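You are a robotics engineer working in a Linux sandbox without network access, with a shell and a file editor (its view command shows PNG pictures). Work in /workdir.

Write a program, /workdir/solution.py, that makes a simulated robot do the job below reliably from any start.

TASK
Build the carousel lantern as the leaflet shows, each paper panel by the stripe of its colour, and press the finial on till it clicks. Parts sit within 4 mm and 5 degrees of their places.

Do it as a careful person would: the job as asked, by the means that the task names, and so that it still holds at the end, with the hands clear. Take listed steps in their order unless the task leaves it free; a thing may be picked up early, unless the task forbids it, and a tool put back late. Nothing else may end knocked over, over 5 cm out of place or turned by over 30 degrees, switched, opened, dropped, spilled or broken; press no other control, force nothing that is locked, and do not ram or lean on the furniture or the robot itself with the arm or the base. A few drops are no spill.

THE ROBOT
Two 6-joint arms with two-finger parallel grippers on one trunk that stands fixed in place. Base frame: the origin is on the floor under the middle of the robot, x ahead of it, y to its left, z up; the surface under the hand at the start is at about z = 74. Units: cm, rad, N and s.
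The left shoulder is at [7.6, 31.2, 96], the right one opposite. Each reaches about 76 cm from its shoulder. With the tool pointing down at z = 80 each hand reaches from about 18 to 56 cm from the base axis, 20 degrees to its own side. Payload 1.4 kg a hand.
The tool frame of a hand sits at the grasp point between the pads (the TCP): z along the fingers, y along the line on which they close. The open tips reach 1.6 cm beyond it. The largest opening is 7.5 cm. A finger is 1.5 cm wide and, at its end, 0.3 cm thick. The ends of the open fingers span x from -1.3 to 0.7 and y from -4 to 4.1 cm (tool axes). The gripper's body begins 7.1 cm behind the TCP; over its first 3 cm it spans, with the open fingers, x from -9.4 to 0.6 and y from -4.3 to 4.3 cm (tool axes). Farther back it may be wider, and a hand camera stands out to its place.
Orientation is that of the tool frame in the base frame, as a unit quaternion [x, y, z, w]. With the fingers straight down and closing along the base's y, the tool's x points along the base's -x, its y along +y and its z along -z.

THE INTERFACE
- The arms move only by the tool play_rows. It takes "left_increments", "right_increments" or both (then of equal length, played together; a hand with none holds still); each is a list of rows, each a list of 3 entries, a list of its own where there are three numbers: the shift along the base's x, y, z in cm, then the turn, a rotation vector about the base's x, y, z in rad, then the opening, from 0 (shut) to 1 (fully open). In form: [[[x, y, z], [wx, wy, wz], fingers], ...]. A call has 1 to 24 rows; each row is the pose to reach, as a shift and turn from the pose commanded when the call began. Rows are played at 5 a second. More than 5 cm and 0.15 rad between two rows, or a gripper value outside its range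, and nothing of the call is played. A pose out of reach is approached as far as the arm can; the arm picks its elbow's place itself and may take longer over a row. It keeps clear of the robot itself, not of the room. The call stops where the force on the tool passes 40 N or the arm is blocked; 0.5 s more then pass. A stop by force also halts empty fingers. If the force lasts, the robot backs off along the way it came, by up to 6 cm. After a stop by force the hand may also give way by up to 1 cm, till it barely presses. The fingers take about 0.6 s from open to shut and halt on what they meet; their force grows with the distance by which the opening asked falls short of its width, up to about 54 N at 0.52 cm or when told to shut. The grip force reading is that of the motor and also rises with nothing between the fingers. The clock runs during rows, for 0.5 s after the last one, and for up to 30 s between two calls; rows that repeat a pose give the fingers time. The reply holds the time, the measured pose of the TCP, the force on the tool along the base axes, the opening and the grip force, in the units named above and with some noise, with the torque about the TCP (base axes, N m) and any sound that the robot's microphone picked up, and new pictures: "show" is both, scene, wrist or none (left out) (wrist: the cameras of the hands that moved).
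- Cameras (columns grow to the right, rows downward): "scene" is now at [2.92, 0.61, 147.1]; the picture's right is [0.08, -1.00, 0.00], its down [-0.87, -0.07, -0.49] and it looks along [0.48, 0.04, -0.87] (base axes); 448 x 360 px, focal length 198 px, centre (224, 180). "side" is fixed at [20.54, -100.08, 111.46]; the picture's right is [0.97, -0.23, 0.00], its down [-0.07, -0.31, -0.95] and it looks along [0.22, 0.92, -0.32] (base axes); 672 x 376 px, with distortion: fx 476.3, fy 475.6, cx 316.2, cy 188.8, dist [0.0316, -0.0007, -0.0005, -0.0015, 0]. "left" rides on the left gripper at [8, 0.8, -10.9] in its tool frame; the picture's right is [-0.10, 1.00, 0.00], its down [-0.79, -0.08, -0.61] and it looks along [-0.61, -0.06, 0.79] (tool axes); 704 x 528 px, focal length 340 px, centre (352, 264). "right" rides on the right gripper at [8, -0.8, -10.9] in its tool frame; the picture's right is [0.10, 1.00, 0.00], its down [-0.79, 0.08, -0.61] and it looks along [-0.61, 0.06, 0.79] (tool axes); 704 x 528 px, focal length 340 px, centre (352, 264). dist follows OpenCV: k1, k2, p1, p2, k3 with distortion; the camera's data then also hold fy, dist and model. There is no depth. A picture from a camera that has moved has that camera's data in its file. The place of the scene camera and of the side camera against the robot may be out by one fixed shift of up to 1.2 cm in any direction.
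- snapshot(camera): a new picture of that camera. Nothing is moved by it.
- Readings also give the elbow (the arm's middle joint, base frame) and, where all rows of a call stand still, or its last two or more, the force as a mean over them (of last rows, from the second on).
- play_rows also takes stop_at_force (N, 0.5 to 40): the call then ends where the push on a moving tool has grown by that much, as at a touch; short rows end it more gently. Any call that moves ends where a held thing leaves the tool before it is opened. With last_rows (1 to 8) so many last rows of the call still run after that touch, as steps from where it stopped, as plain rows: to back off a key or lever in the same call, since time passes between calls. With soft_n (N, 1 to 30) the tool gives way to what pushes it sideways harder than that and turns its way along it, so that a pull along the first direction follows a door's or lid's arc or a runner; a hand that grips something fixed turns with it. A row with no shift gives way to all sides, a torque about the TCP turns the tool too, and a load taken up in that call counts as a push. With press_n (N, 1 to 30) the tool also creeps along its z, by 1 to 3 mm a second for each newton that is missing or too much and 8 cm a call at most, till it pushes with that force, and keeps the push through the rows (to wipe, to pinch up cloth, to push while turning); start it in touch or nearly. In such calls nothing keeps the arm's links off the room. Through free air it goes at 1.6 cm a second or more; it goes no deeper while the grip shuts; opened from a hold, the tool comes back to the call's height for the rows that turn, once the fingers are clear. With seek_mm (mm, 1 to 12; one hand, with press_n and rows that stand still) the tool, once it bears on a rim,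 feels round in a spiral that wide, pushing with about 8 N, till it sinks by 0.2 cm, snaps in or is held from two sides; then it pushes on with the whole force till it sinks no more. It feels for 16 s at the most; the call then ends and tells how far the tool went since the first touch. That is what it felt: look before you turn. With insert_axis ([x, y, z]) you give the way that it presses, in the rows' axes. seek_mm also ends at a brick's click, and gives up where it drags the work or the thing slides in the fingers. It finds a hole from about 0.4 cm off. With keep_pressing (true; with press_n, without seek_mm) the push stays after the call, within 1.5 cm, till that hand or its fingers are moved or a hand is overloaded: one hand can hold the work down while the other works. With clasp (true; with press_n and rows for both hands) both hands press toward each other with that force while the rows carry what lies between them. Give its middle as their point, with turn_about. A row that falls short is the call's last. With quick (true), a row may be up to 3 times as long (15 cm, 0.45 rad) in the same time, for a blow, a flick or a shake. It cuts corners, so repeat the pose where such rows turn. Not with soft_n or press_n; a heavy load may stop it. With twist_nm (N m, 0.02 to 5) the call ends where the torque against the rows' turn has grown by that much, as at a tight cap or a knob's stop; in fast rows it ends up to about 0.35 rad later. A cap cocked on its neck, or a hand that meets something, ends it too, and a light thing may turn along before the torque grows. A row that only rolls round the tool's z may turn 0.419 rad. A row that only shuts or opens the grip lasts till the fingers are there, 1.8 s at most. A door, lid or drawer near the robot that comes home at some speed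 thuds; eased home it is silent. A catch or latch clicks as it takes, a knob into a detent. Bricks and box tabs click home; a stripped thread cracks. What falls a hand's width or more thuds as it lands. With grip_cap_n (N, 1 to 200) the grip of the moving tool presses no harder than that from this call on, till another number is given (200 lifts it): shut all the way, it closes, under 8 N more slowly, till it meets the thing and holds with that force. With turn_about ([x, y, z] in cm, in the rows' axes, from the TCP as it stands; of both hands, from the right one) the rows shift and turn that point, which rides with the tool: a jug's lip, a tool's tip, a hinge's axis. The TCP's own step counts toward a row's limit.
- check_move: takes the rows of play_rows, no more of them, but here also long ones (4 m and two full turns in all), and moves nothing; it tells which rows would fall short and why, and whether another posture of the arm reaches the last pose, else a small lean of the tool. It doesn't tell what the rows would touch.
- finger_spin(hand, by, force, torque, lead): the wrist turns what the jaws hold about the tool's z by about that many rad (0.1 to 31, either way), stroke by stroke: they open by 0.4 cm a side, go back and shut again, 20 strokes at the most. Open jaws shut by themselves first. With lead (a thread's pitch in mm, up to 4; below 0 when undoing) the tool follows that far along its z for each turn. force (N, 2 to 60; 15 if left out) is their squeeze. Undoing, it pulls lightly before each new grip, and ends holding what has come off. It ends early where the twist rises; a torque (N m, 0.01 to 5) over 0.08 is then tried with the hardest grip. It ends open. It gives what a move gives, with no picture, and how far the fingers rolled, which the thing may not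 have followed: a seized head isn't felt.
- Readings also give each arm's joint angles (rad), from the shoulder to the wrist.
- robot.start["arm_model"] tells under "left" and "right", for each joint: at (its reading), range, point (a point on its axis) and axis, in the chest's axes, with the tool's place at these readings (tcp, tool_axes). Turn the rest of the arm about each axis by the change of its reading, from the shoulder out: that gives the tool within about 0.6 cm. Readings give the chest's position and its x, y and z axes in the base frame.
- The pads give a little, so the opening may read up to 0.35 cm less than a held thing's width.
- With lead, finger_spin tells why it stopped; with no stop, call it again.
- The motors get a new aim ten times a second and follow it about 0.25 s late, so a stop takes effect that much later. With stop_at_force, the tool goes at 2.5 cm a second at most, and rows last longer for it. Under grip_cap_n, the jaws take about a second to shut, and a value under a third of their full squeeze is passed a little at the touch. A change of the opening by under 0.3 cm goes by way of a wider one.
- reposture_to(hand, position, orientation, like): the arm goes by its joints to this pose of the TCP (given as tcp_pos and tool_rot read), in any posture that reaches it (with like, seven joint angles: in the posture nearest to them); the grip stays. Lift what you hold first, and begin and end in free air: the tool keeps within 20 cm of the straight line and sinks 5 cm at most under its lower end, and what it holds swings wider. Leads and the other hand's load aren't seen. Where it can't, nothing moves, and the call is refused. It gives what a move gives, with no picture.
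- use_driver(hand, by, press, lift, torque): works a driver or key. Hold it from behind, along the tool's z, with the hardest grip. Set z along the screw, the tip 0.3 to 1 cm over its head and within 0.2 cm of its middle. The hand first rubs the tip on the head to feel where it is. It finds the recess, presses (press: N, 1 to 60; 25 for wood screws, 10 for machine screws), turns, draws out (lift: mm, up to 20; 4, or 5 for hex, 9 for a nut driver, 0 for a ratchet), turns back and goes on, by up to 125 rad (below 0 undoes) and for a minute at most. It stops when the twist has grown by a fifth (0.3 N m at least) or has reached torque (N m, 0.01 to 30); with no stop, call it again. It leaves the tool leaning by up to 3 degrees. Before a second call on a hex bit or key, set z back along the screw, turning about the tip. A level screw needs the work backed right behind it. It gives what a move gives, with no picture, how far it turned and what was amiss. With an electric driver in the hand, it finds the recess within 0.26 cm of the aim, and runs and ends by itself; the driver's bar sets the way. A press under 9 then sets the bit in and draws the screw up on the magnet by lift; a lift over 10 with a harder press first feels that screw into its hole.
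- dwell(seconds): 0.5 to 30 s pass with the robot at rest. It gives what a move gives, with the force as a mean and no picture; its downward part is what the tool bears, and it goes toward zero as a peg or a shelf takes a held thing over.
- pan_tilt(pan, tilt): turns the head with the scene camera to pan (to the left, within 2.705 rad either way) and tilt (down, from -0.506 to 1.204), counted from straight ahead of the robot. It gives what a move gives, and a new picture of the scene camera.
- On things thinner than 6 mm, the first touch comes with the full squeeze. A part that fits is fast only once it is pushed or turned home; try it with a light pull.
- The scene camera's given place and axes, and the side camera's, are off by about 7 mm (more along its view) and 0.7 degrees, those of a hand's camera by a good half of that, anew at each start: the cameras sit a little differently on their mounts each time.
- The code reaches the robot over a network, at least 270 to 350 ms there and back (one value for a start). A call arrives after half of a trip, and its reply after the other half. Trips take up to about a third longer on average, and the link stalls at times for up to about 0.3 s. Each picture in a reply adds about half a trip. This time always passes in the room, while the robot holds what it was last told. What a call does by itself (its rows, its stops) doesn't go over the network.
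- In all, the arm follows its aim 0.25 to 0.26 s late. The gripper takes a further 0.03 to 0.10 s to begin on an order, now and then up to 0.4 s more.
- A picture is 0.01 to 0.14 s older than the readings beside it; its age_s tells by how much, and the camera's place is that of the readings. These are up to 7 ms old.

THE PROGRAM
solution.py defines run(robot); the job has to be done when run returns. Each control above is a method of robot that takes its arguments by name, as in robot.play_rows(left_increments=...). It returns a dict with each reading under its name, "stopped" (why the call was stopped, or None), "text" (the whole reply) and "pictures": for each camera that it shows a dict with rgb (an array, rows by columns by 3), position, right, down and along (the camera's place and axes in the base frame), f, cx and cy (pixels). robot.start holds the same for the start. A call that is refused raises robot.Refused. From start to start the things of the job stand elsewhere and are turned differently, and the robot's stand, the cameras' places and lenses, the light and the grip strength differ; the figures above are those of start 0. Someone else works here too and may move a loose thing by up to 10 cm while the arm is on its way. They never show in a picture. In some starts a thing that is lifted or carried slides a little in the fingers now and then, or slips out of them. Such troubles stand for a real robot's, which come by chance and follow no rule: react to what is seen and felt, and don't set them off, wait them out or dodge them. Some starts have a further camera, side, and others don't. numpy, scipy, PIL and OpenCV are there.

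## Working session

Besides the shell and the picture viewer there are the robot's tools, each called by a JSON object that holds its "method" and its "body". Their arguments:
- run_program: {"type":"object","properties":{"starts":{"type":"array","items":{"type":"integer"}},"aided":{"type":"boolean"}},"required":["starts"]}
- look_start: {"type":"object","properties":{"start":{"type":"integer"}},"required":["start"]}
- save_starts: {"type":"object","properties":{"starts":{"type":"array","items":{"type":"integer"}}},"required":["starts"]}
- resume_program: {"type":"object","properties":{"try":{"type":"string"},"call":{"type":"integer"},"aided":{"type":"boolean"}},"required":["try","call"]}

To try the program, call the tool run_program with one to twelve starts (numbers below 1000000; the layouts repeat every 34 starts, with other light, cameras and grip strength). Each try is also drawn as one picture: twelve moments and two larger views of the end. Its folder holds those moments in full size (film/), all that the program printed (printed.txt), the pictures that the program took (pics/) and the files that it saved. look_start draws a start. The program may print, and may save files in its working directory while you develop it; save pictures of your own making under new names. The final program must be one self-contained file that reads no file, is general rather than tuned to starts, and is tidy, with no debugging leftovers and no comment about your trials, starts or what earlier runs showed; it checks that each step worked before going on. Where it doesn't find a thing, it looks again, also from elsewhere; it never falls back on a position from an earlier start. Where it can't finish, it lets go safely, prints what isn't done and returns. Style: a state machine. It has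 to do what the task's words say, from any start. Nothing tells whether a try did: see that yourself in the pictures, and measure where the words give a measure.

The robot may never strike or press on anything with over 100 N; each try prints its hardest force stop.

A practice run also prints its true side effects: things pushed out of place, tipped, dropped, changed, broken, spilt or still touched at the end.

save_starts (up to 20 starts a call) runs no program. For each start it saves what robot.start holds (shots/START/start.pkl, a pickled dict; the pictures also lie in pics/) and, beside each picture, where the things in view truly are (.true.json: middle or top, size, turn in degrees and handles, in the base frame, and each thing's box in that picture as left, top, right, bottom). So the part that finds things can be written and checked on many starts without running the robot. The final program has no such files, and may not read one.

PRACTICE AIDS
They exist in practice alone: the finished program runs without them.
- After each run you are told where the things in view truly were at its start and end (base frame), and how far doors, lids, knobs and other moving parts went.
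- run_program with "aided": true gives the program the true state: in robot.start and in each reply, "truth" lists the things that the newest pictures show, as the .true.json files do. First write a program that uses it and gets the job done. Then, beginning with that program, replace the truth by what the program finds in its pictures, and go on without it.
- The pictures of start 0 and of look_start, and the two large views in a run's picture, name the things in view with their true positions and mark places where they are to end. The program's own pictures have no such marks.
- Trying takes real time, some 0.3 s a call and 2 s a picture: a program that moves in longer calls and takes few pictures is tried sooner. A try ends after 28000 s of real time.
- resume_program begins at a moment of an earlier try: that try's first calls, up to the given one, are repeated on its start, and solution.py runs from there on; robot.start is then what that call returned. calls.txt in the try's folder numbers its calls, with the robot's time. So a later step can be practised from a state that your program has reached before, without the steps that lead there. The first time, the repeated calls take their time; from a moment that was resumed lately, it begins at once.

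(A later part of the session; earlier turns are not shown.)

```bash
cd /workdir; cat src/geom.py src/kin.py src/shapes.py
```

```text
import itertools
import math

import cv2
import numpy as np
from scipy.spatial import cKDTree
from scipy.spatial.distance import cdist
from scipy.spatial.transform import Rotation

UP = np.array([0.0, 0.0, 1.0])
TABLE_Z = 74.0
QUARTER = math.pi / 2
DEGREE = math.pi / 180
RANDOM = np.random.default_rng(1)


# ---------------------------------------------------------------- poses

def rot(vector):
    return cv2.Rodrigues(np.asarray(vector, float))[0]


def rotvec(R):
    axis = 0.5 * np.array([R[2, 1] - R[1, 2], R[0, 2] - R[2, 0], R[1, 0] - R[0, 1]])
    sine, cosine = math.sqrt(axis @ axis), 0.5 * (R[0, 0] + R[1, 1] + R[2, 2] - 1.0)
    if cosine < -0.9:
        return Rotation.from_matrix(R).as_rotvec()
    return axis * (math.atan2(sine, cosine) / sine if sine > 1e-9 else 1.0)


def rot_x(turn):
    return rot([turn, 0.0, 0.0])


def rot_y(turn):
    return rot([0.0, turn, 0.0])


def rot_z(turn):
    return rot([0.0, 0.0, turn])


def pose(position=(0, 0, 0), turn=None):
    out = np.eye(4)
    out[:3, 3] = position
    if turn is not None:
        out[:3, :3] = turn
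    return out


def inv(T):
    return pose(-T[:3, :3].T @ T[:3, 3], T[:3, :3].T)


def apply(T, points):
    return np.asarray(points, float) @ T[:3, :3].T + T[:3, 3]


def shifted(T, shift):
    return pose(T[:3, 3] + np.asarray(shift, float), T[:3, :3])


def hat(v):
    return np.array([[0.0, -v[2], v[1]], [v[2], 0.0, -v[0]], [-v[1], v[0], 0.0]])


def sweep(turn):
    W = hat(turn)
    return np.eye(3) + W / 2 + W @ W / 6


def screw(twist):
    """The pose that a small twist (shift, turn) leads to."""
    return pose(sweep(twist[3:]) @ twist[:3], rot(twist[3:]))


def unscrew(T):
    turn = rotvec(T[:3, :3])
    return np.concatenate([np.linalg.solve(sweep(turn), T[:3, 3]), turn])


def adjoint(T):
    out = np.zeros((6, 6))
    out[:3, :3] = out[3:, 3:] = T[:3, :3]
    out[:3, 3:] = hat(T[:3, 3]) @ T[:3, :3]
    return out


def between(A, B, share):
    """The pose so far along the straight way from A to B."""
    return pose(A[:3, 3] + share * (B[:3, 3] - A[:3, 3]),
                rot(share * rotvec(B[:3, :3] @ A[:3, :3].T)) @ A[:3, :3])


def distance(A, B):
    return float(np.linalg.norm(A[:3, 3] - B[:3, 3]))


def angle(A, B):
    return float(np.linalg.norm(rotvec(B[:3, :3] @ A[:3, :3].T)))


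def unit(v):
    v = np.asarray(v, float)
    return v / max(np.linalg.norm(v), 1e-12)


def wrap(turn, period=2 * math.pi):
    return (turn + period / 2) % period - period / 2


def yaw_of(T):
    return math.atan2(T[1, 0] - T[0, 1], T[0, 0] + T[1, 1])


def tilt_of(T):
    return math.acos(min(1.0, max(-1.0, T[2, 2])))


def down(yaw=0.0, pitch=0.0, roll=0.0):
    """Tool axes with the fingers down; pitch leans them away from the camera's side."""
    return rot_z(yaw) @ rot_y(-pitch) @ rot_x(roll) @ np.diag([-1.0, 1.0, -1.0])


# ---------------------------------------------------------------- arm kinematics
# Joints, alike for both arms: heading, shoulder, elbow, wrist pitch, wrist swing, roll.

HANDS = ("left", "right")
SIDE = {"left": 1.0, "right": -1.0}
UPPER_ARM, FOREARM, FOREARM_BEND = 26.4, math.hypot(24.5, 6.0), math.atan2(6.0, 24.5)
WRIST_LINK = 7.395
TCP_FROM_WRIST = np.array([4.4, 0.0, 16.63])
JOINT_LOW = np.array([-2.5, -1.535, 0.24, -1.535, -1.535, -2.059])
JOINT_HIGH = np.array([2.5, 2.059, 3.054, 1.535, 1.535, 2.059])
FLIP = np.diag([-1.0, 1.0, -1.0])


def other(hand):
    return "left" if hand == "right" else "right"


def shoulder(hand):
    return np.array([6.0, 30.0 * SIDE[hand], 96.0])


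def joints_from_reading(hand, angles):
    s = SIDE[hand]
    return np.array([-s * angles[0], angles[1], angles[3], angles[4],
                     s * (angles[5] - math.pi / 2), s * angles[6]])


def chain(hand, q):
    """The tool's pose, and a point on and the direction of each joint's axis."""
    ch, sh = math.cos(q[0]), math.sin(q[0])
    ahead, across = np.array([ch, sh, 0.0]), np.array([-sh, ch, 0.0])
    p0 = shoulder(hand)
    p1 = p0 + 2.0 * ahead
    p2 = p1 + UPPER_ARM * (math.sin(q[1]) * ahead + math.cos(q[1]) * UP)
    a = q[1] + q[2] - FOREARM_BEND
    p3 = p2 + FOREARM * (math.sin(a) * ahead + math.cos(a) * UP)
    a = q[1] + q[2] + q[3] - math.pi
    swing_axis = math.cos(a) * ahead - math.sin(a) * UP
    link = math.sin(a) * ahead + math.cos(a) * UP
    p4 = p3 - WRIST_LINK * link
    c, s = math.cos(q[4]), math.sin(q[4])
    side, back = c * across + s * link, c * link - s * across
    c, s = math.cos(q[5]), math.sin(q[5])
    R = np.array([-c * swing_axis - s * side, c * side - s * swing_axis, -back]).T
    return (pose(p4 + R @ TCP_FROM_WRIST, R), np.array([p0, p1, p2, p3, p4, p4]),
            np.array([UP, across, across, across, swing_axis, back]))


def forward(hand, q):
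    return chain(hand, q)[0]


def jacobian(hand, q):
    T, points, axes = chain(hand, q)
    return np.vstack([np.cross(axes, T[:3, 3] - points).T, axes.T])


def inverse(hand, T):
    """The elbow-up joints for a tool pose, or None beyond the arm's length."""
    R = T[:3, :3]
    w = T[:3, 3] - R @ TCP_FROM_WRIST - shoulder(hand)
    heading = math.atan2(w[1], w[0])
    ch, sh = math.cos(heading), math.sin(heading)
    M = np.array([[ch, sh, 0.0], [-sh, ch, 0.0], [0.0, 0.0, 1.0]]) @ R @ FLIP
    pitch = math.atan2(M[0, 2], M[2, 2])
    swing = -math.asin(min(1.0, max(-1.0, M[1, 2])))
    roll = math.atan2(M[1, 0], M[1, 1])
    r = math.hypot(w[0], w[1]) - 2.0 + WRIST_LINK * math.sin(pitch)
    z = w[2] + WRIST_LINK * math.cos(pitch)
    c = (r * r + z * z - UPPER_ARM ** 2 - FOREARM ** 2) / (2 * UPPER_ARM * FOREARM)
    if abs(c) >= 1.0:
        return None
    bend = math.acos(c)
    lift = math.atan2(r, z) - math.atan2(FOREARM * math.sin(bend), UPPER_ARM + FOREARM * c)
    elbow = bend + FOREARM_BEND
    return np.array([heading, lift, elbow, wrap(pitch + math.pi - lift - elbow), swing, roll])


def joint_margin(q):
    """How far (rad) the nearest joint is from its end; negative when out of reach."""
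    if q is None:
        return -1.0
    room = np.minimum(q - JOINT_LOW, JOINT_HIGH - q)
    room[2] = min(0.5 * (q[2] - JOINT_LOW[2] - 0.15), JOINT_HIGH[2] - q[2])
    return float(room.min())


def camera_mount(hand):
    """The nominal pose of a hand's camera in its tool frame."""
    s = SIDE[hand]
    R = np.array([[-0.0975 * s, 0.9952, 0.0], [-0.7871, -0.077 * s, -0.612], [-0.6091, -0.0597 * s, 0.7908]]).T
    return pose([8.0, 0.78 * s, -10.9], Rotation.from_matrix(R).as_matrix())


# ---------------------------------------------------------------- what the things look like

# Hue and its half width (degrees), then the ranges of saturation and of brightness.
TONES = {
    "any": (0, 360, 0.0, 1.0, 0.0, 1.0),
    "lacquer": (3, 16, 0.33, 1.0, 0.10, 0.70),
    "red": (358, 13, 0.45, 1.0, 0.52, 1.0),
    "green": (132, 28, 0.33, 1.0, 0.20, 1.0),
    "blue": (222, 18, 0.42, 1.0, 0.25, 1.0),
    "yellow": (49, 9, 0.58, 1.0, 0.55, 1.0),
    "gold": (45, 11, 0.62, 1.0, 0.18, 1.0),
    "bamboo": (41, 14, 0.16, 0.72, 0.25, 1.0),
    "white": (0, 360, 0.0, 0.14, 0.88, 1.0),
    "paper": (0, 360, 0.0, 0.16, 0.58, 1.0),
    "slate": (165, 50, 0.05, 0.33, 0.15, 0.62),
}
TONE_NAMES = list(TONES)
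TONE_TABLE = np.array(list(TONES.values()), np.float32)
EDGE_STEP, FINE_STEP = 0.22, 0.14


class Shape:
    """Solids that block and hide, edges to measure, and coloured spots to search by."""

    def __init__(self):
        self.turn = np.eye(3)
        self.solids, self.lines, self.rounds, self.spots = [], [], [], []

    def quarters(self):
        """What is added in the loop over this is repeated on all four sides."""
        for k in range(4):
            self.turn = rot_z(k * QUARTER).round()
            yield k
        self.turn = np.eye(3)

    def box(self, low, high, is_round=False):
        low, high = np.array(low, float), np.array(high, float)
        self.solids.append([*self.turn @ (low + high) / 2, *abs(self.turn @ (high - low)) / 2, is_round])

    def drum(self, radius, bottom, top, at=(0, 0)):
        self.box((at[0] - radius, at[1] - radius, bottom), (at[0] + radius, at[1] + radius, top), True)

    def edge(self, points, tangents, inward, tone):
        columns = [np.broadcast_to(v, points.shape) @ self.turn.T for v in (points, tangents, inward)]
        marks = np.tile([TONE_NAMES.index(tone), len(self.lines)], (len(points), 1))
        self.lines.append(np.hstack(columns + [marks]))

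    def line(self, a, b, inward, tone):
        a, b = np.array(a, float), np.array(b, float)
        count = max(1, min(40, int((np.linalg.norm(b - a) - 0.2) / EDGE_STEP)))
        shares = (np.arange(count)[:, None] + 1.0) / (count + 1.0)
        self.edge(a + shares * (b - a), (b - a) / (count + 1.0), np.array(inward, float), tone)

    def ring(self, radius, z, tone, at=(0, 0), inward=1.0, rise=0.0):
        count = max(10, min(72, int(2 * math.pi * radius / EDGE_STEP)))
        turns = np.arange(count) * 2 * math.pi / count
        out = np.stack([np.cos(turns), np.sin(turns), 0 * turns], 1)
        self.edge(radius * out + [*at, z], np.cross(UP, out) * 2 * math.pi * radius / count,
                  rise * UP - inward * out, tone)

    def outline(self, corners, tone, inward=1.0):
        corners = np.array(corners, float)
        for a, b in zip(corners, np.roll(corners, -1, 0)):
            self.line(a, b, inward * unit(corners.mean(0) - (a + b) / 2), tone)

    def square(self, x0, x1, y0, y1, z, tone, inward=1.0):
        self.outline([(x0, y0, z), (x1, y0, z), (x1, y1, z), (x0, y1, z)], tone, inward)

    def block(self, low, high, tone):
        self.box(low, high)
        ends = np.array([low, high], float)
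        for axis in range(3):
            for i, j in itertools.product((0, 1), repeat=2):
                a = ends[np.roll([0, i, j], axis), [0, 1, 2]]
                b = ends[np.roll([1, i, j], axis), [0, 1, 2]]
                self.line(a, b, np.sign(ends.mean(0) - (a + b) / 2), tone)

    def turned(self, profile, tone, at=(0, 0)):
        """A round piece, by the (radius, z) corners of its profile from below."""
        self.rounds.append((np.array(profile, float), TONE_NAMES.index(tone), np.array([*at, 0.0])))
        for (r0, z0), (r1, z1) in zip(profile, profile[1:]):
            if z1 > z0:
                self.drum(min(r0, r1), z0, z1, at)

    def patch(self, xs, ys, zs, tone, weight=1.0):
        points = np.array(list(itertools.product(xs, ys, zs)), float) @ self.turn.T
        self.spots += [[*p, TONE_NAMES.index(tone), weight] for p in points]

    def halo(self, radius, z, tone, weight=1.0, count=10):
        for turn in np.arange(count) * 2 * math.pi / count:
            self.patch([radius * math.cos(turn)], [radius * math.sin(turn)], [z], tone, weight)

    def done(self):
        self.solids = np.array(self.solids, float)
        self.spots = np.array(self.spots, float).reshape(-1, 5)
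        self.lines = np.vstack(self.lines) if self.lines else np.zeros((0, 11))
        return self

    def edges(self, eye):
        """Rows of point, tangent, inward, tone and edge number, with the round pieces' outlines."""
        rows = [self.lines]
        number = self.lines[-1, 10] if len(self.lines) else 0
        for profile, tone, at in self.rounds:
            for side in (-1, 1):
                number += 1
                for part in silhouette(profile, eye - at, side):
                    rows.append(np.hstack([part[:, :3] + at, part[:, 3:], np.tile([tone, number], (len(part), 1))]))
        return np.vstack(rows)


def silhouette(profile, eye, side):
    """The lines and arcs where one side of a round piece turns away from the eye: point, tangent, inward."""
    bearing, apart = math.atan2(eye[1], eye[0]), max(math.hypot(eye[0], eye[1]), 1e-6)
    rise = np.diff(profile, axis=0)
    cosines = (profile[:-1, 0] + rise[:, 0] * (eye[2] - profile[:-1, 1]) / np.maximum(rise[:, 1], 1e-9)) / apart
    limits = np.arccos(np.clip(cosines, -1.0, 1.0))
    normals = rise[:, ::-1] * [1.0, -1.0] / np.linalg.norm(rise, axis=1)[:, None]
    for k, (radius, z) in enumerate(profile[:-1]):
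        if abs(cosines[k]) < 0.95:
            out = rot_z(bearing + side * limits[k])[:, 0]
            count = max(1, int(np.linalg.norm(rise[k]) / FINE_STEP))
            step = (rise[k, 0] * out + rise[k, 1] * UP) / count
            points = radius * out + z * UP + (np.arange(count)[:, None] + 0.5) * step
            yield np.hstack([points, np.tile([*step, *-out], (count, 1))])
        count = int(abs(limits[k] - limits[k - 1]) * radius / FINE_STEP + 0.5)
        if k > 0 and count and normals[k] @ rise[k - 1] > 0:
            step = (limits[k] - limits[k - 1]) / count
            turns = bearing + side * (limits[k - 1] + (np.arange(count) + 0.5) * step)
            out = np.stack([np.cos(turns), np.sin(turns), 0 * turns], 1)
            normal = normals[k] + normals[k - 1]
            yield np.hstack([radius * out + z * UP, np.cross(UP, out) * radius * step,
                             -normal[0] * out - normal[1] * UP])


STRIPES = ("green", "blue", "red", "yellow")      # round the base, from its +x side to the left
RACK_ORDER = ("green", "red", "blue", "yellow")
RACK_SLOTS = (-8.7, -2.9, 2.9, 8.7)
BASE_TOP = 76.8
BOARD_TOP = 74.8
SOCKET = 7.0
WELL = 3.6
WELL_DEPTH = 0.6
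POST_HEIGHT = 13.0
TENON = 2.0
SPINDLE_HEIGHT = 9.1
PANEL_HALF, PANEL_HEIGHT = 6.55, 12.8
FRAME_THICKNESS = 0.8
BAR_Y, PANEL_Y = -4.0, 8.5
SPINDLE_AT, PEG_AT, PEG_HEIGHT = (8.7, -11.5), (4.5, 10.5), 5.8


def base_shape():
    s = Shape()
    s.box((-9.6, -9.6, -2.8), (9.6, 9.6, 0))
    s.box((-10, -10, -2.8), (10, 10, -2.3))
    for k in s.quarters():
        s.line((9.59, -9.59, 0), (9.59, 9.59, 0), (-1, 0, 0), "lacquer")
        s.square(SOCKET - 0.63, SOCKET + 0.63, SOCKET - 0.63, SOCKET + 0.63, 0, "lacquer", -1)
        s.square(7.7, 9.1, -4.5, 4.5, 0.05, STRIPES[k])
        s.patch([8.4], np.linspace(-3.9, 3.9, 7), [0], STRIPES[k], 1.5)
        s.patch([8.6], [-8.6, -6, 6], [0], "lacquer", 0.7)
        s.patch([6.3], [-4, 0, 4], [0], "lacquer", 0.7)
        s.patch([11.3], [-8, -4, 0, 4, 8], [-2.8], "lacquer", -0.5)
    for y in (-WELL, WELL):
        s.ring(1.9, 0, "lacquer", (0, y), -1)
    s.ring(0.43, 0, "lacquer", (0, 0), -1)
    return s.done()


def board_shape():
    s = Shape()
    s.block((-12.5, -16.5, -0.8), (12.5, 16.5, 0), "bamboo")
    for y in (-16.5, 16.0):
        s.block((-12.5, y, 0), (12.5, y + 0.5, 0.32), "bamboo")
    return s


def rack_shape():
    s = board_shape()
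    s.block((-10.7, BAR_Y - 1.6, 0), (10.7, BAR_Y + 1.6, TENON), "bamboo")
    s.block((SPINDLE_AT[0] - 1.2, SPINDLE_AT[1] - 1.2, 0), (SPINDLE_AT[0] + 1.2, SPINDLE_AT[1] + 1.2, TENON), "bamboo")
    s.patch(np.linspace(-11, 11, 6), [-15, -11, -8], [0], "bamboo", 0.5)
    s.patch([-11.5], [-3, 2, 7, 12, 15], [0], "bamboo", 0.5)
    s.patch([-14], np.linspace(-15, 15, 7), [-0.8], "bamboo", -0.5)
    s.patch(np.linspace(-11, 11, 6), [-18], [-0.8], "bamboo", -0.5)
    for x, y, side in itertools.product(RACK_SLOTS, (PANEL_Y - 4.5, PANEL_Y + 4.5), (-0.56, 0.56)):
        s.block((x + side - 0.25, y - 0.8, 0), (x + side + 0.25, y + 0.8, 2.5), "bamboo")
    return s.done()


def tray_shape():
    s = board_shape()
    for y in (-11.5, -1.5):
        s.block((-9, y - 0.5, 0), (9, y + 0.5, 0.9), "bamboo")
    s.turned([(0.3, 0), (0.3, PEG_HEIGHT), (0, PEG_HEIGHT)], "bamboo", PEG_AT)
    s.patch(np.linspace(-11, 11, 6), np.linspace(-15, 15, 7), [0], "bamboo", 0.5)
    s.patch([-14, 14], np.linspace(-15, 15, 7), [-0.8], "bamboo", -0.7)
    s.patch(np.linspace(-11, 11, 6), [-18, 18], [-0.8], "bamboo", -0.7)
    return s.done()


def post_shape():
    """Grooved on its +x and -y faces; the origin is on the shoulder above the tenon."""
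    s = Shape()
    s.block((-0.9, -0.9, 0), (0.9, 0.9, POST_HEIGHT), "bamboo")
    for side in (-1, 1):
        s.line((0.9, 0.25 * side, 0), (0.9, 0.25 * side, POST_HEIGHT), (0, side, 0), "bamboo")
        s.line((0.25 * side, -0.9, 0), (0.25 * side, -0.9, POST_HEIGHT), (side, 0, 0), "bamboo")
    s.block((-0.6, -0.6, -TENON), (0.6, 0.6, 0), "bamboo")
    s.turned([(0.35, POST_HEIGHT), (0.35, POST_HEIGHT + 0.85), (0.13, POST_HEIGHT + 1.3)], "bamboo")
    s.patch([0], [0], np.linspace(1, 12, 8), "bamboo")
    return s.done()


def panel_shape(colour):
    """It faces along x; the origin is in the middle of its lower edge."""
    s = Shape()
    s.block((-0.17, -PANEL_HALF, 0), (0.17, PANEL_HALF, PANEL_HEIGHT), "bamboo")
    for x in (-0.17, 0.17):
        s.outline([(x, -5.76, 0.82), (x, 5.76, 0.82), (x, 5.76, 12.0), (x, -5.76, 12.0)], colour)
    s.patch([0], [-5.1, -3.9, 3.9, 5.1], [1.4, 2.6, 10.2, 11.4], colour)
    return s.done()


def spindle_shape():
    s = Shape()
    s.turned([(0, -TENON), (0.4, -TENON), (0.4, 0), (0.8, 0), (0.8, 2.95), (0.3, 3.55), (0.3, 8.87),
              (0.17, SPINDLE_HEIGHT), (0, SPINDLE_HEIGHT)], "bamboo")
    s.patch([0], [0], np.linspace(0.5, 8.5, 8), "bamboo")
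    return s.done()


def light_shape():
    s = Shape()
    s.turned([(0, 0.08), (1.78, 0.08), (1.78, 1.77)], "any")
    s.ring(1.8, 1.77, "white")
    s.halo(0.5, 1.77, "white", count=4)
    s.halo(1.2, 1.77, "white", count=8)
    s.halo(3.2, 1.0, "white", -1.0, 12)
    return s.done()


def carousel_shape():
    """The origin is where it bears on the spindle, level with the ring's upper rim."""
    s = Shape()
    s.drum(4.45, -0.5, -0.2)
    s.ring(4.7, 0, "red", rise=-1.0)
    s.ring(4.5, 0, "red", inward=-1.0)
    s.turned([(0, -0.6), (4.7, -0.6), (4.7, 0)], "red")
    s.solids.pop()
    s.turned([(0.7, 0), (0.7, 1.95), (0.47, 2.2), (0, 2.2)], "bamboo")
    s.halo(4.6, -0.1, "red", 1.0, 16)
    s.halo(3.0, -0.2, "gold", 0.7, 16)
    s.halo(6.2, -0.2, "red", -0.4, 12)
    return s.done()


def frame_shape():
    """The origin is in the middle of its underside."""
    s, top = Shape(), FRAME_THICKNESS
    for _ in s.quarters():
        s.box((5.9, -8.4, 0), (8.4, 8.4, top))
        s.box((0, -0.9, 0), (5.9, 0.9, top))
        for z, rise in ((0, 1), (top, -1)):
            s.line((8.4, -8.4, z), (8.4, 8.4, z), (-1, 0, rise), "lacquer")
            s.square(0.9, 5.9, 0.9, 5.9, z, "lacquer", -1)
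            s.ring(0.43, z, "lacquer", (SOCKET, SOCKET), -1)
        s.patch([7.2], [-7.8, -5, -2.5, 0, 2.5, 5], [top], "lacquer")
        s.patch([2.2, 4.2], [0], [top], "lacquer")
        s.patch([2.6, 4.2], [2.6, 4.2], [top], "lacquer", -0.7)
        s.patch([10], [-7, -2.5, 2.5, 7], [0.4], "lacquer", -0.7)
    s.turned([(0.39, top), (0.39, top + 0.85), (0.29, top + 1.0), (0, top + 1.0)], "bamboo")
    return s.done()


def finial_shape():
    s = Shape()
    s.turned([(0, 0), (1.0, 0), (1.0, 1.1), (1.36, 1.6), (1.4, 2.05), (1.34, 2.45), (0.19, 4.0), (0, 4.0)], "gold")
    s.halo(0.7, 2.2, "gold", count=6)
    s.patch([0], [0], [0.6, 1.4, 3.2], "gold")
    s.halo(3.0, 1.6, "gold", -0.7, 12)
    return s.done()


def table_shape():
    """The table, by the middle of its top, with the wall and the shelf at its left end."""
    s = Shape()
    s.box((-40, -60, -10), (40, 60, 0))
    s.box((-33, 60.5, -10), (60, 70, 80))
    s.box((2, 46, 21), (60, 61, 70))
    for side in (-1, 1):
        s.line((40 * side, -54, 0), (40 * side, 54, 0), (-side, 0, 0), "slate")
        s.line((-34, 60 * side, 0), (34, 60 * side, 0), (0, -side, 0), "slate")
        for inset, weight in ((2.0, 1.0), (-2.0, -1.0)):
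            s.patch([side * (40 - inset)], np.linspace(-54, 54, 15), [0], "slate", weight)
            s.patch(np.linspace(-34, 34, 15), [side * (60 - inset)], [0], "slate", weight)
    return s.done()


def leaflet_shape():
    """The sheet on its stand, by the middle of its lower edge; its z runs up the sheet."""
    s = Shape()
    s.box((0, -21, 0), (1, 21, 31))
    s.outline([(0, -21, 0), (0, 21, 0), (0, 21, 31), (0, -21, 31)], "paper")
    for inset, weight in ((1.0, 1.0), (-1.5, -1.0)):
        s.patch([0], np.linspace(-19, 19, 12), [inset, 31 - inset], "paper", weight)
        s.patch([0], [inset - 21, 21 - inset], np.linspace(2, 29, 9), "paper", weight)
    return s.done()


def trunk_shape():
    s = Shape()
    s.box((-9, -46, 80), (16, 46, 86.6))
    s.box((-3, -3, 86), (3, 3, 150))
    for y in (-30, 30):
        s.drum(4.5, 86, 100, (6, y))
    return s.done()
```

```bash
cd /workdir; cat src/world.py src/vision.py
```

```text
# ---------------------------------------------------------------- the estimate of where everything is

STATE_SIZE = 210


class Body:
    """A thing with an uncertain pose, which rides with its parent."""

    def __init__(self, world, name, shape=None):
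        self.name, self.shape = name, shape
        self.parent, self.local = None, None
        self.slots = world.reserve(self, 6)

    def pose(self):
        return self.local if self.parent is None else self.parent.pose() @ self.local

    def jacobian(self):
        J = np.zeros((6, STATE_SIZE)) if self.parent is None else self.parent.jacobian()
        J[:, self.slots] += adjoint(self.pose())
        return J

    def correct(self, step):
        if self.local is not None:
            self.local = self.local @ screw(step[self.slots])

    def rides_on(self, node):
        return self is node or self.parent is node or (isinstance(self.parent, Body) and self.parent.rides_on(node))


class World:
    """One Kalman filter over the errors of both arms, their cameras and all things."""

    def __init__(self):
        self.covariance = np.zeros((STATE_SIZE, STATE_SIZE))
        self.nodes, self.arms, self.used = [], [], 0

    def reserve(self, node, size):
        self.nodes.append(node)
        self.used += size
        return slice(self.used - size, self.used)

    def things(self):
        return [n for n in self.nodes if isinstance(n, Body) and n.shape is not None and n.local is not None]

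    def forget(self, slots):
        self.covariance[slots, :] = 0.0
        self.covariance[:, slots] = 0.0

    def put(self, body, local, sigma, parent=None, about=None):
        body.parent, body.local = parent, local
        self.forget(body.slots)
        self.loosen(body, sigma, about)

    def loosen(self, body, sigma, about=None):
        """Adds doubt about a pose: shifts and turns along the axes of `about`, or the body's own."""
        A = np.eye(6) if about is None else adjoint(inv(body.pose()) @ about)
        self.covariance[body.slots, body.slots] += (A * np.square(sigma)) @ A.T

    def attach(self, body, parent):
        """From now on the body rides with this parent; where it is stays as known."""
        F = np.eye(STATE_SIZE)
        F[body.slots] = self.sensitivity(parent, body)
        body.local = body.pose() if parent is None else inv(parent.pose()) @ body.pose()
        body.parent = parent
        self.covariance = F @ self.covariance @ F.T

    @staticmethod
    def sensitivity(seen_from, body):
        J = body.jacobian() if seen_from is None else body.jacobian() - seen_from.jacobian()
        return adjoint(inv(body.pose())) @ J

    def doubt(self, seen_from, body):
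        """The covariance of a body's pose against another node, in the body's axes."""
        H = self.sensitivity(seen_from, body)
        return H @ self.covariance @ H.T + np.diag([1e-6] * 3 + [1e-9] * 3)

    def measure(self, seen_from, body, seen, information, pull):
        """Takes in that the body was seen near the pose `seen`, with this information about it."""
        total = np.zeros(STATE_SIZE)
        for _ in range(3):
            H = self.sensitivity(seen_from, body)
            here = body.pose() if seen_from is None else inv(seen_from.pose()) @ body.pose()
            PH = self.covariance @ H.T
            gain = PH @ np.linalg.inv(np.eye(6) + information @ H @ PH)
            step = gain @ (pull + information @ (unscrew(inv(here) @ seen) + H @ total)) - total
            for node in self.nodes:
                node.correct(step)
            total += step
        self.covariance -= gain @ information @ PH.T
        self.covariance = (self.covariance + self.covariance.T) / 2


class Solids:
    """The boxes and drums of some bodies, ready for tests of distance and of sight."""

    def __init__(self, placed):
        rows = [np.zeros((0, 16))]
        for shape, T in placed:
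            back = inv(T)
            turn = np.tile(back[:3, :3].ravel(), (len(shape.solids), 1))
            rows.append(np.hstack([turn, back[:3, 3] - shape.solids[:, :3], shape.solids[:, 3:]]))
        rows = np.vstack(rows)
        self.turn, self.offset = rows[:, :9].reshape(-1, 3, 3), rows[:, 9:12, None]
        self.half, self.is_round = rows[:, 12:15, None], rows[:, 15] > 0

    def gap(self, balls):
        """The least room between these solids and some balls (x, y, z, radius)."""
        if len(self.half) == 0 or len(balls) == 0:
            return 99.0
        p = np.abs(self.turn @ balls[:, :3].T + self.offset)
        p[self.is_round, 0] = np.hypot(p[self.is_round, 0], p[self.is_round, 1])
        p[self.is_round, 1] = 0.0
        p -= self.half
        outside = np.sqrt(np.square(np.maximum(p, 0.0)).sum(1))
        return float((outside + np.minimum(p.max(1), 0.0) - balls[:, 3]).min())

    def hide(self, points, eye, grow):
        p = self.turn @ points.T + self.offset
        d = self.turn @ (eye - points).T + 1e-9
        half = np.maximum(self.half + grow, 1e-3)
        near, far = (-half * np.sign(d) - p) / d, (half * np.sign(d) - p) / d
        p, d = p[self.is_round, :2], d[self.is_round, :2]
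        a, b = (d * d).sum(1), (p * d).sum(1)
        root = b * b - a * ((p * p).sum(1) - half[self.is_round, 0] ** 2)
        root = np.sign(root) * np.sqrt(np.abs(root))
        near[self.is_round, 0], far[self.is_round, 0] = (-b - root) / a, (root - b) / a
        near, far = near.max(1), far.min(1)
        return ((near < far) & (far > 0.0) & (near < 1.0)).any(0)


def balls_hide(balls, points, eye, grow):
    rays = points - eye
    length = np.linalg.norm(rays, axis=1)
    centres = balls[:, :3] - eye
    along = np.clip(centres @ (rays / length[:, None]).T, 0.0, None)
    reach = np.minimum(along, length)
    apart = np.square(centres).sum(1)[:, None] - 2 * along * reach + reach * reach
    return (apart < np.square(balls[:, 3:] + grow)).any(0)


# ---------------------------------------------------------------- pictures

def tone_match(hsv, tone):
    """How well (0 to 1) colours fit tones, given as rows of TONE_TABLE."""
    off = np.abs((hsv[..., 0] - tone[..., 0] + 180.0) % 360.0 - 180.0)
    fit = np.minimum((tone[..., 1] - off) / 6.0,
                     np.minimum(hsv[..., 1] - tone[..., 2], hsv[..., 2] - tone[..., 4]) / 0.1)
    fit = np.minimum(fit, np.minimum(tone[..., 3] - hsv[..., 1], tone[..., 5] - hsv[..., 2]) / 0.1)
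    return np.clip(fit + 0.5, 0.0, 1.0)


def open_ended(table):
    table = table.copy()
    table[:, [2, 4]] -= table[:, [2, 4]] <= 0.0
    table[:, [3, 5]] += table[:, [3, 5]] >= 1.0
    return table


TONE_LIMITS = open_ended(TONE_TABLE)
LEAST_OUTLINE, SEARCH_REACH = 25.0, 40.0                      # pixels
UNNOTICED = np.array([0.08, 0.08, 0.08, 0.008, 0.008, 0.008])   # how far anything may have shifted unseen
SURPRISE = 25.0


def sample(image, uv, border=0.0):
    uv = uv.astype(np.float32)
    return cv2.remap(image, uv[..., 0], uv[..., 1], cv2.INTER_LINEAR, borderValue=border)


def camera_pose(data):
    axes = np.array([data["right"], data["down"], data["along"]], float).T
    return pose(data["position"], Rotation.from_matrix(axes).as_matrix())


class Picture:
    """A picture, and the finding and measuring of things in it."""

    def __init__(self, world, camera, data, grey_part):
        self.world, self.camera = world, camera
        self.focal, self.centre = data["f"], np.array([data["cx"] - 0.5, data["cy"] - 0.5])
        rgb = np.asarray(data["rgb"], np.float32) / 255.0
        self.size = np.array(rgb.shape[1::-1])
        grey = self.project(apply(inv(camera.pose()), grey_part))
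        cast = np.median(sample(rgb, np.clip(grey, 1, self.size - 2)[None])[0], 0) + 0.02
        burnt = np.clip((rgb.min(2, keepdims=True) - 0.85) / 0.1, 0.0, 1.0)
        self.rgb = rgb * (burnt + (1 - burnt) * np.clip(cast[1] / cast, 0.87, 1.15) ** 0.8).astype(np.float32)
        self.hsv = cv2.cvtColor(self.rgb, cv2.COLOR_RGB2HSV)
        self.maps = {}

    def project(self, points):
        return points[..., :2] / np.maximum(points[..., 2:], 0.5) * self.focal + self.centre

    def inside(self, uv, border=4):
        return ((uv > border) & (uv < self.size - 1 - border)).all(-1)

    def tone_map(self, tone, blur):
        key = (tone, round(blur, 1))
        if key not in self.maps:
            if (tone, 0) not in self.maps:
                self.maps[tone, 0] = tone_match(self.hsv, TONE_LIMITS[tone])
            self.maps[key] = cv2.GaussianBlur(self.maps[tone, 0], (0, 0), max(blur, 0.3))
        return self.maps[key]

    def hidden(self, points, body):
        """Which of these points of a body the arms or other things hide."""
        eye = self.camera.pose()[:3, 3]
        others = Solids([(b.shape, b.pose()) for b in self.world.things() if b is not body])
        return others.hide(points, eye, 0.04) | self.behind_arms(points)

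    def behind_arms(self, points):
        eye = self.camera.pose()[:3, 3]
        balls = np.vstack([arm.balls() for arm in self.world.arms])
        return balls_hide(balls[np.linalg.norm(balls[:, :3] - eye, axis=1) > balls[:, 3] + 2.5], points, eye, 0.15)

    # ---- the search by colour

    def colour_score(self, spots, poses, blur):
        """For many poses of a body in the camera's frame: how well its spots' colours fit (up to 1)."""
        uv = self.project(spots[:, :3] @ poses[:, :3, :3].transpose(0, 2, 1) + poses[:, None, :3, 3])
        score = np.zeros(len(poses))
        for tone in np.unique(spots[:, 3]).astype(int):
            some = spots[:, 3] == tone
            for k in range(0, len(poses), 30000):
                score[k:k + 30000] += sample(self.tone_map(tone, blur), uv[k:k + 30000, some], 0.1) @ spots[some, 4]
        return score / np.maximum(spots[:, 4], 0.0).sum()

    def colour_fit(self, spots, seen, doubt):
        """The best fit by colour near a pose in the camera's frame, and its score."""
        root = np.linalg.cholesky(doubt)
        g = np.eye(3)[:2] @ seen[:3, :3] * self.focal / max(seen[2, 3], 5.0)
        rows = np.vstack([np.hstack([np.tile(v, (len(spots), 1)), np.cross(spots[:, :3], v)]) for v in g]) @ root
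        spread = rows.T @ rows / len(rows)
        width = max(math.sqrt(np.trace(spread)) / 2, 1.0)
        tries = RANDOM.normal(size=(1500, 6)) * 1.3
        while True:
            twists = tries @ root.T
            poses = np.tile(np.eye(4), (len(tries), 1, 1))
            poses[:, :3, :3] = Rotation.from_rotvec(twists[:, 3:]).as_matrix()
            poses[:, :3, 3] = twists[:, :3] + np.cross(twists[:, 3:], twists[:, :3]) / 2
            poses = seen @ poses
            score = self.colour_score(spots, poses, min(width / 2, 6.0) if width > 1.0 else 0.5)
            order = np.argsort(0.004 * np.square(tries).sum(1) - score)
            if width <= 1.0:
                return poses[order[0]], float(score[order[0]])
            width /= 1.4
            jitter = np.linalg.cholesky(np.linalg.inv(4 * np.eye(6) + 3 * spread / width ** 2))
            tries = np.repeat(tries[order[:25]], 24, 0) + RANDOM.normal(size=(600, 6)) @ jitter.T

    # ---- the measuring by edges

    def outline(self, body, seen):
        """The body's edge points that are in sight when it has this pose in the camera's frame."""
        eye = inv(seen)[:3, 3]
        edges = body.shape.edges(eye)
        points = apply(seen, edges[:, :3])
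        edges = edges[self.inside(self.project(points)) & (points[:, 2] > 3.0)]
        edges = edges[~Solids([(body.shape, np.eye(4))]).hide(edges[:, :3], eye, -0.015)]
        return Outline(self, edges[~self.hidden(apply(self.camera.pose() @ seen, edges[:, :3]), body)], seen)

    def fit(self, body, prior, doubt):
        """The body's pose in the camera's frame by its edges, with the outline there; None if it is out of sight."""
        seen, search = prior, doubt
        outline = self.outline(body, seen)
        if outline.length() < LEAST_OUTLINE:
            return None
        if outline.spread(search) > SEARCH_REACH / 3 and len(body.shape.spots):
            spots = body.shape.spots[~self.behind_arms(apply(self.camera.pose() @ prior, body.shape.spots[:, :3]))]
            if np.maximum(spots[:, 4], 0.0).sum() > 3.0:
                seen = self.colour_fit(spots, seen, doubt)[0]
                search = np.linalg.inv(np.linalg.inv(doubt) + outline.stiffness() / 3.0 ** 2)
                outline = self.outline(body, seen)
        for _ in range(2):
            if outline.length() >= LEAST_OUTLINE and outline.spread(search) > 1.0:
                seen = seen @ screw(outline.best_shift(search, SEARCH_REACH))
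                search = np.linalg.inv(np.linalg.inv(search) + outline.stiffness() / 1.0 ** 2)
                outline = self.outline(body, seen)
        if outline.length() < LEAST_OUTLINE:
            return None
        firmness = np.linalg.inv(doubt)
        for width in (1.6, 1.2, 0.9, 0.7):
            information, pull, _ = outline.match(width)
            seen = seen @ screw(np.linalg.solve(information + firmness, pull + firmness @ unscrew(inv(seen) @ prior)))
            outline = Outline(self, outline.edges, seen)
        return seen, outline

    def locate(self, body, least=0.55, slack=UNNOTICED):
        """Measures a body where it is thought to be, give or take the slack, and updates the world with it.

        Gives True if it is there, False if it is not, and None where too little of it is in sight.
        """
        prior = inv(self.camera.pose()) @ body.pose()
        doubt = self.world.doubt(self.camera, body)
        wide = doubt + np.diag(np.square(slack))
        fit = self.fit(body, prior, wide)
        if fit is None:
            return None
        seen, outline = fit
        information, pull, found = outline.match(0.7)
        told = information @ unscrew(inv(prior) @ seen) + pull
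        jump = (np.linalg.solve(information + np.linalg.inv(wide), told)
                - np.linalg.solve(information + np.linalg.inv(doubt), told))
        has_moved = told @ jump > SURPRISE
        self.last = (found, told @ jump, outline.length())  #D
        if found < least + 0.1 * has_moved:
            return False
        if has_moved:
            self.world.covariance[body.slots, body.slots] += 4 * np.outer(jump, jump) + 0.1 * np.diag(np.square(slack))
        self.world.measure(self.camera, body, seen, information, pull)
        return True


class Outline:
    """Edge points as a picture shows them, and how they would move with the body."""

    def __init__(self, picture, edges, seen):
        self.picture, self.edges = picture, edges
        R, points = seen[:3, :3], apply(seen, edges[:, :3])
        self.uv = picture.project(points)
        along = (picture.project(points + 0.01 * edges[:, 3:6] @ R.T) - self.uv) * 100.0
        self.step = np.linalg.norm(along, axis=1) + 1e-9
        self.along = along / self.step[:, None]
        self.normal = self.along[:, ::-1] * [-1.0, 1.0]
        inward = picture.project(points + 0.01 * edges[:, 6:9] @ R.T) - self.uv
        self.normal *= np.where((inward * self.normal).sum(1) < 0.0, -1.0, 1.0)[:, None]
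        tilt = -(self.normal * points[:, :2]).sum(1) / points[:, 2]
        g = np.column_stack([self.normal, tilt]) @ R * (picture.focal / points[:, 2:])
        self.rows = np.hstack([g, np.cross(edges[:, :3], g)])
        self.number = edges[:, 10].astype(int)
        self.weight = np.minimum(self.step, 5.0) / np.maximum(self.crowd(), 1.0) ** 3

    def crowd(self):
        """More than 1 for points that lie too near to another edge to be told from it."""
        crowd = np.ones(len(self.uv))
        if len(self.uv):
            i, j = cKDTree(self.uv).query_pairs(5.0, output_type="ndarray").T
            close = ((self.number[i] != self.number[j]) & (np.abs((self.along[i] * self.along[j]).sum(1)) > 0.9)
                     & (np.abs(((self.uv[i] - self.uv[j]) * self.normal[i]).sum(1)) < 2.2))
            crowd[i[close]] = crowd[j[close]] = 2.0
        return crowd

    def length(self):
        return float(self.weight.sum())

    def stiffness(self):
        return (self.rows.T * self.weight) @ self.rows / self.length()

    def spread(self, doubt):
        return math.sqrt(np.percentile(((self.rows @ doubt) * self.rows).sum(1), 90))

    def profiles(self, reach, step, some=slice(None)):
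        """Across each edge point: offsets, the contrast there, and how much it looks like this edge."""
        pad = int(round(2.0 / step))
        count = int(math.ceil(reach / step))
        offsets = np.arange(-count - pad, count + pad + 1) * step
        uv = self.uv[some, None] + offsets[:, None] * self.normal[some, None]
        colours = sum(sample(self.picture.rgb, uv + shift * self.along[some, None]) for shift in (-1.2, 0, 1.2)) / 3
        rise = colours[:, pad + 1:len(offsets) - pad + 1] - colours[:, pad - 1:-pad - 1]
        contrast = np.linalg.norm(rise, axis=2) / (2 * step) * self.picture.inside(uv[:, pad:-pad], 1)
        tone = tone_match(cv2.cvtColor(colours[:, 2 * pad:], cv2.COLOR_RGB2HSV),
                          TONE_LIMITS[self.edges[some, 9].astype(int), None])
        peak = contrast >= cv2.dilate(contrast, np.ones((1, 3), np.uint8))
        return offsets[pad:-pad], contrast, peak * contrast / (contrast + 0.03) * (0.3 + 0.7 * tone)

    def best_shift(self, doubt, reach):
        """The twist within this doubt that lays the outline best on the picture's edges."""
        some = np.unique(np.searchsorted(np.cumsum(self.weight), (np.arange(220) + 0.5) * self.length() / 220))
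        root = np.linalg.cholesky(doubt)
        rows = self.rows[some] @ root
        width = min(self.spread(doubt), reach / 3)
        offsets, _, likeness = self.profiles(3.5 * width + 2.0, 1.0, some)
        likeness = np.square(likeness).astype(np.float32)
        spread = rows.T @ rows / len(rows)
        tries = np.vstack([np.zeros(6), RANDOM.normal(size=(2500, 6)) * 1.2])
        width = max(width / 2.5, 0.8)
        while True:
            span = int(2 * width) + 1
            padded = np.pad(likeness, ((0, 0), (span, span)))
            table = np.max([padded[:, k:k + len(offsets)] * math.exp(-0.5 * ((k - span) / width) ** 2)
                            for k in range(2 * span + 1)], 0)
            at = np.clip(np.rint(tries @ rows.T - offsets[0]).astype(int), 0, len(offsets) - 1)
            score = table[np.arange(len(rows)), at].mean(1) - 0.004 * np.square(tries).sum(1)
            best = tries[np.argsort(-score)[:30]]
            if width <= 0.6:
                return root @ best[0]
            width /= 1.35
            jitter = np.linalg.cholesky(np.linalg.inv(4 * np.eye(6) + 2 * spread / width ** 2))
            tries = np.vstack([best, np.repeat(best, 25, 0) + RANDOM.normal(size=(750, 6)) @ jitter.T])

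    def match(self, width):
        """What the nearest edges in the picture tell of the pose, and the share of points that have one."""
        offsets, contrast, likeness = self.profiles(2.5 * width + 0.5, 0.5)
        at = (likeness * np.exp(-0.5 * (offsets / (1.5 * width)) ** 2))[:, 1:-1].argmax(1) + 1
        k = np.arange(len(at))
        a, b, c = contrast[k, at - 1], contrast[k, at], contrast[k, at + 1]
        self.miss = offsets[at] + np.clip(0.25 * (a - c) / np.minimum(a - 2 * b + c, -1e-6), -0.3, 0.3)
        self.sure = np.clip((likeness[k, at] - 0.1) / 0.3, 0.0, 1.0)
        weight = self.weight * self.sure / (1 + (self.miss / (0.6 * width)) ** 2) ** 2 / (4.0 * 0.35 ** 2)
        rows = np.column_stack([self.rows, self.miss])
        shared = np.zeros((self.number.max() + 1, 7))
        np.add.at(shared, self.number, rows * weight[:, None])
        total = (rows.T * weight) @ rows - (shared.T / (np.bincount(self.number, weight) + 1 / 0.25 ** 2)) @ shared
        found = float(self.weight @ (self.sure * (np.abs(self.miss) < 0.9))) / self.length()
        return total[:6, :6], total[:6, 6], found
```

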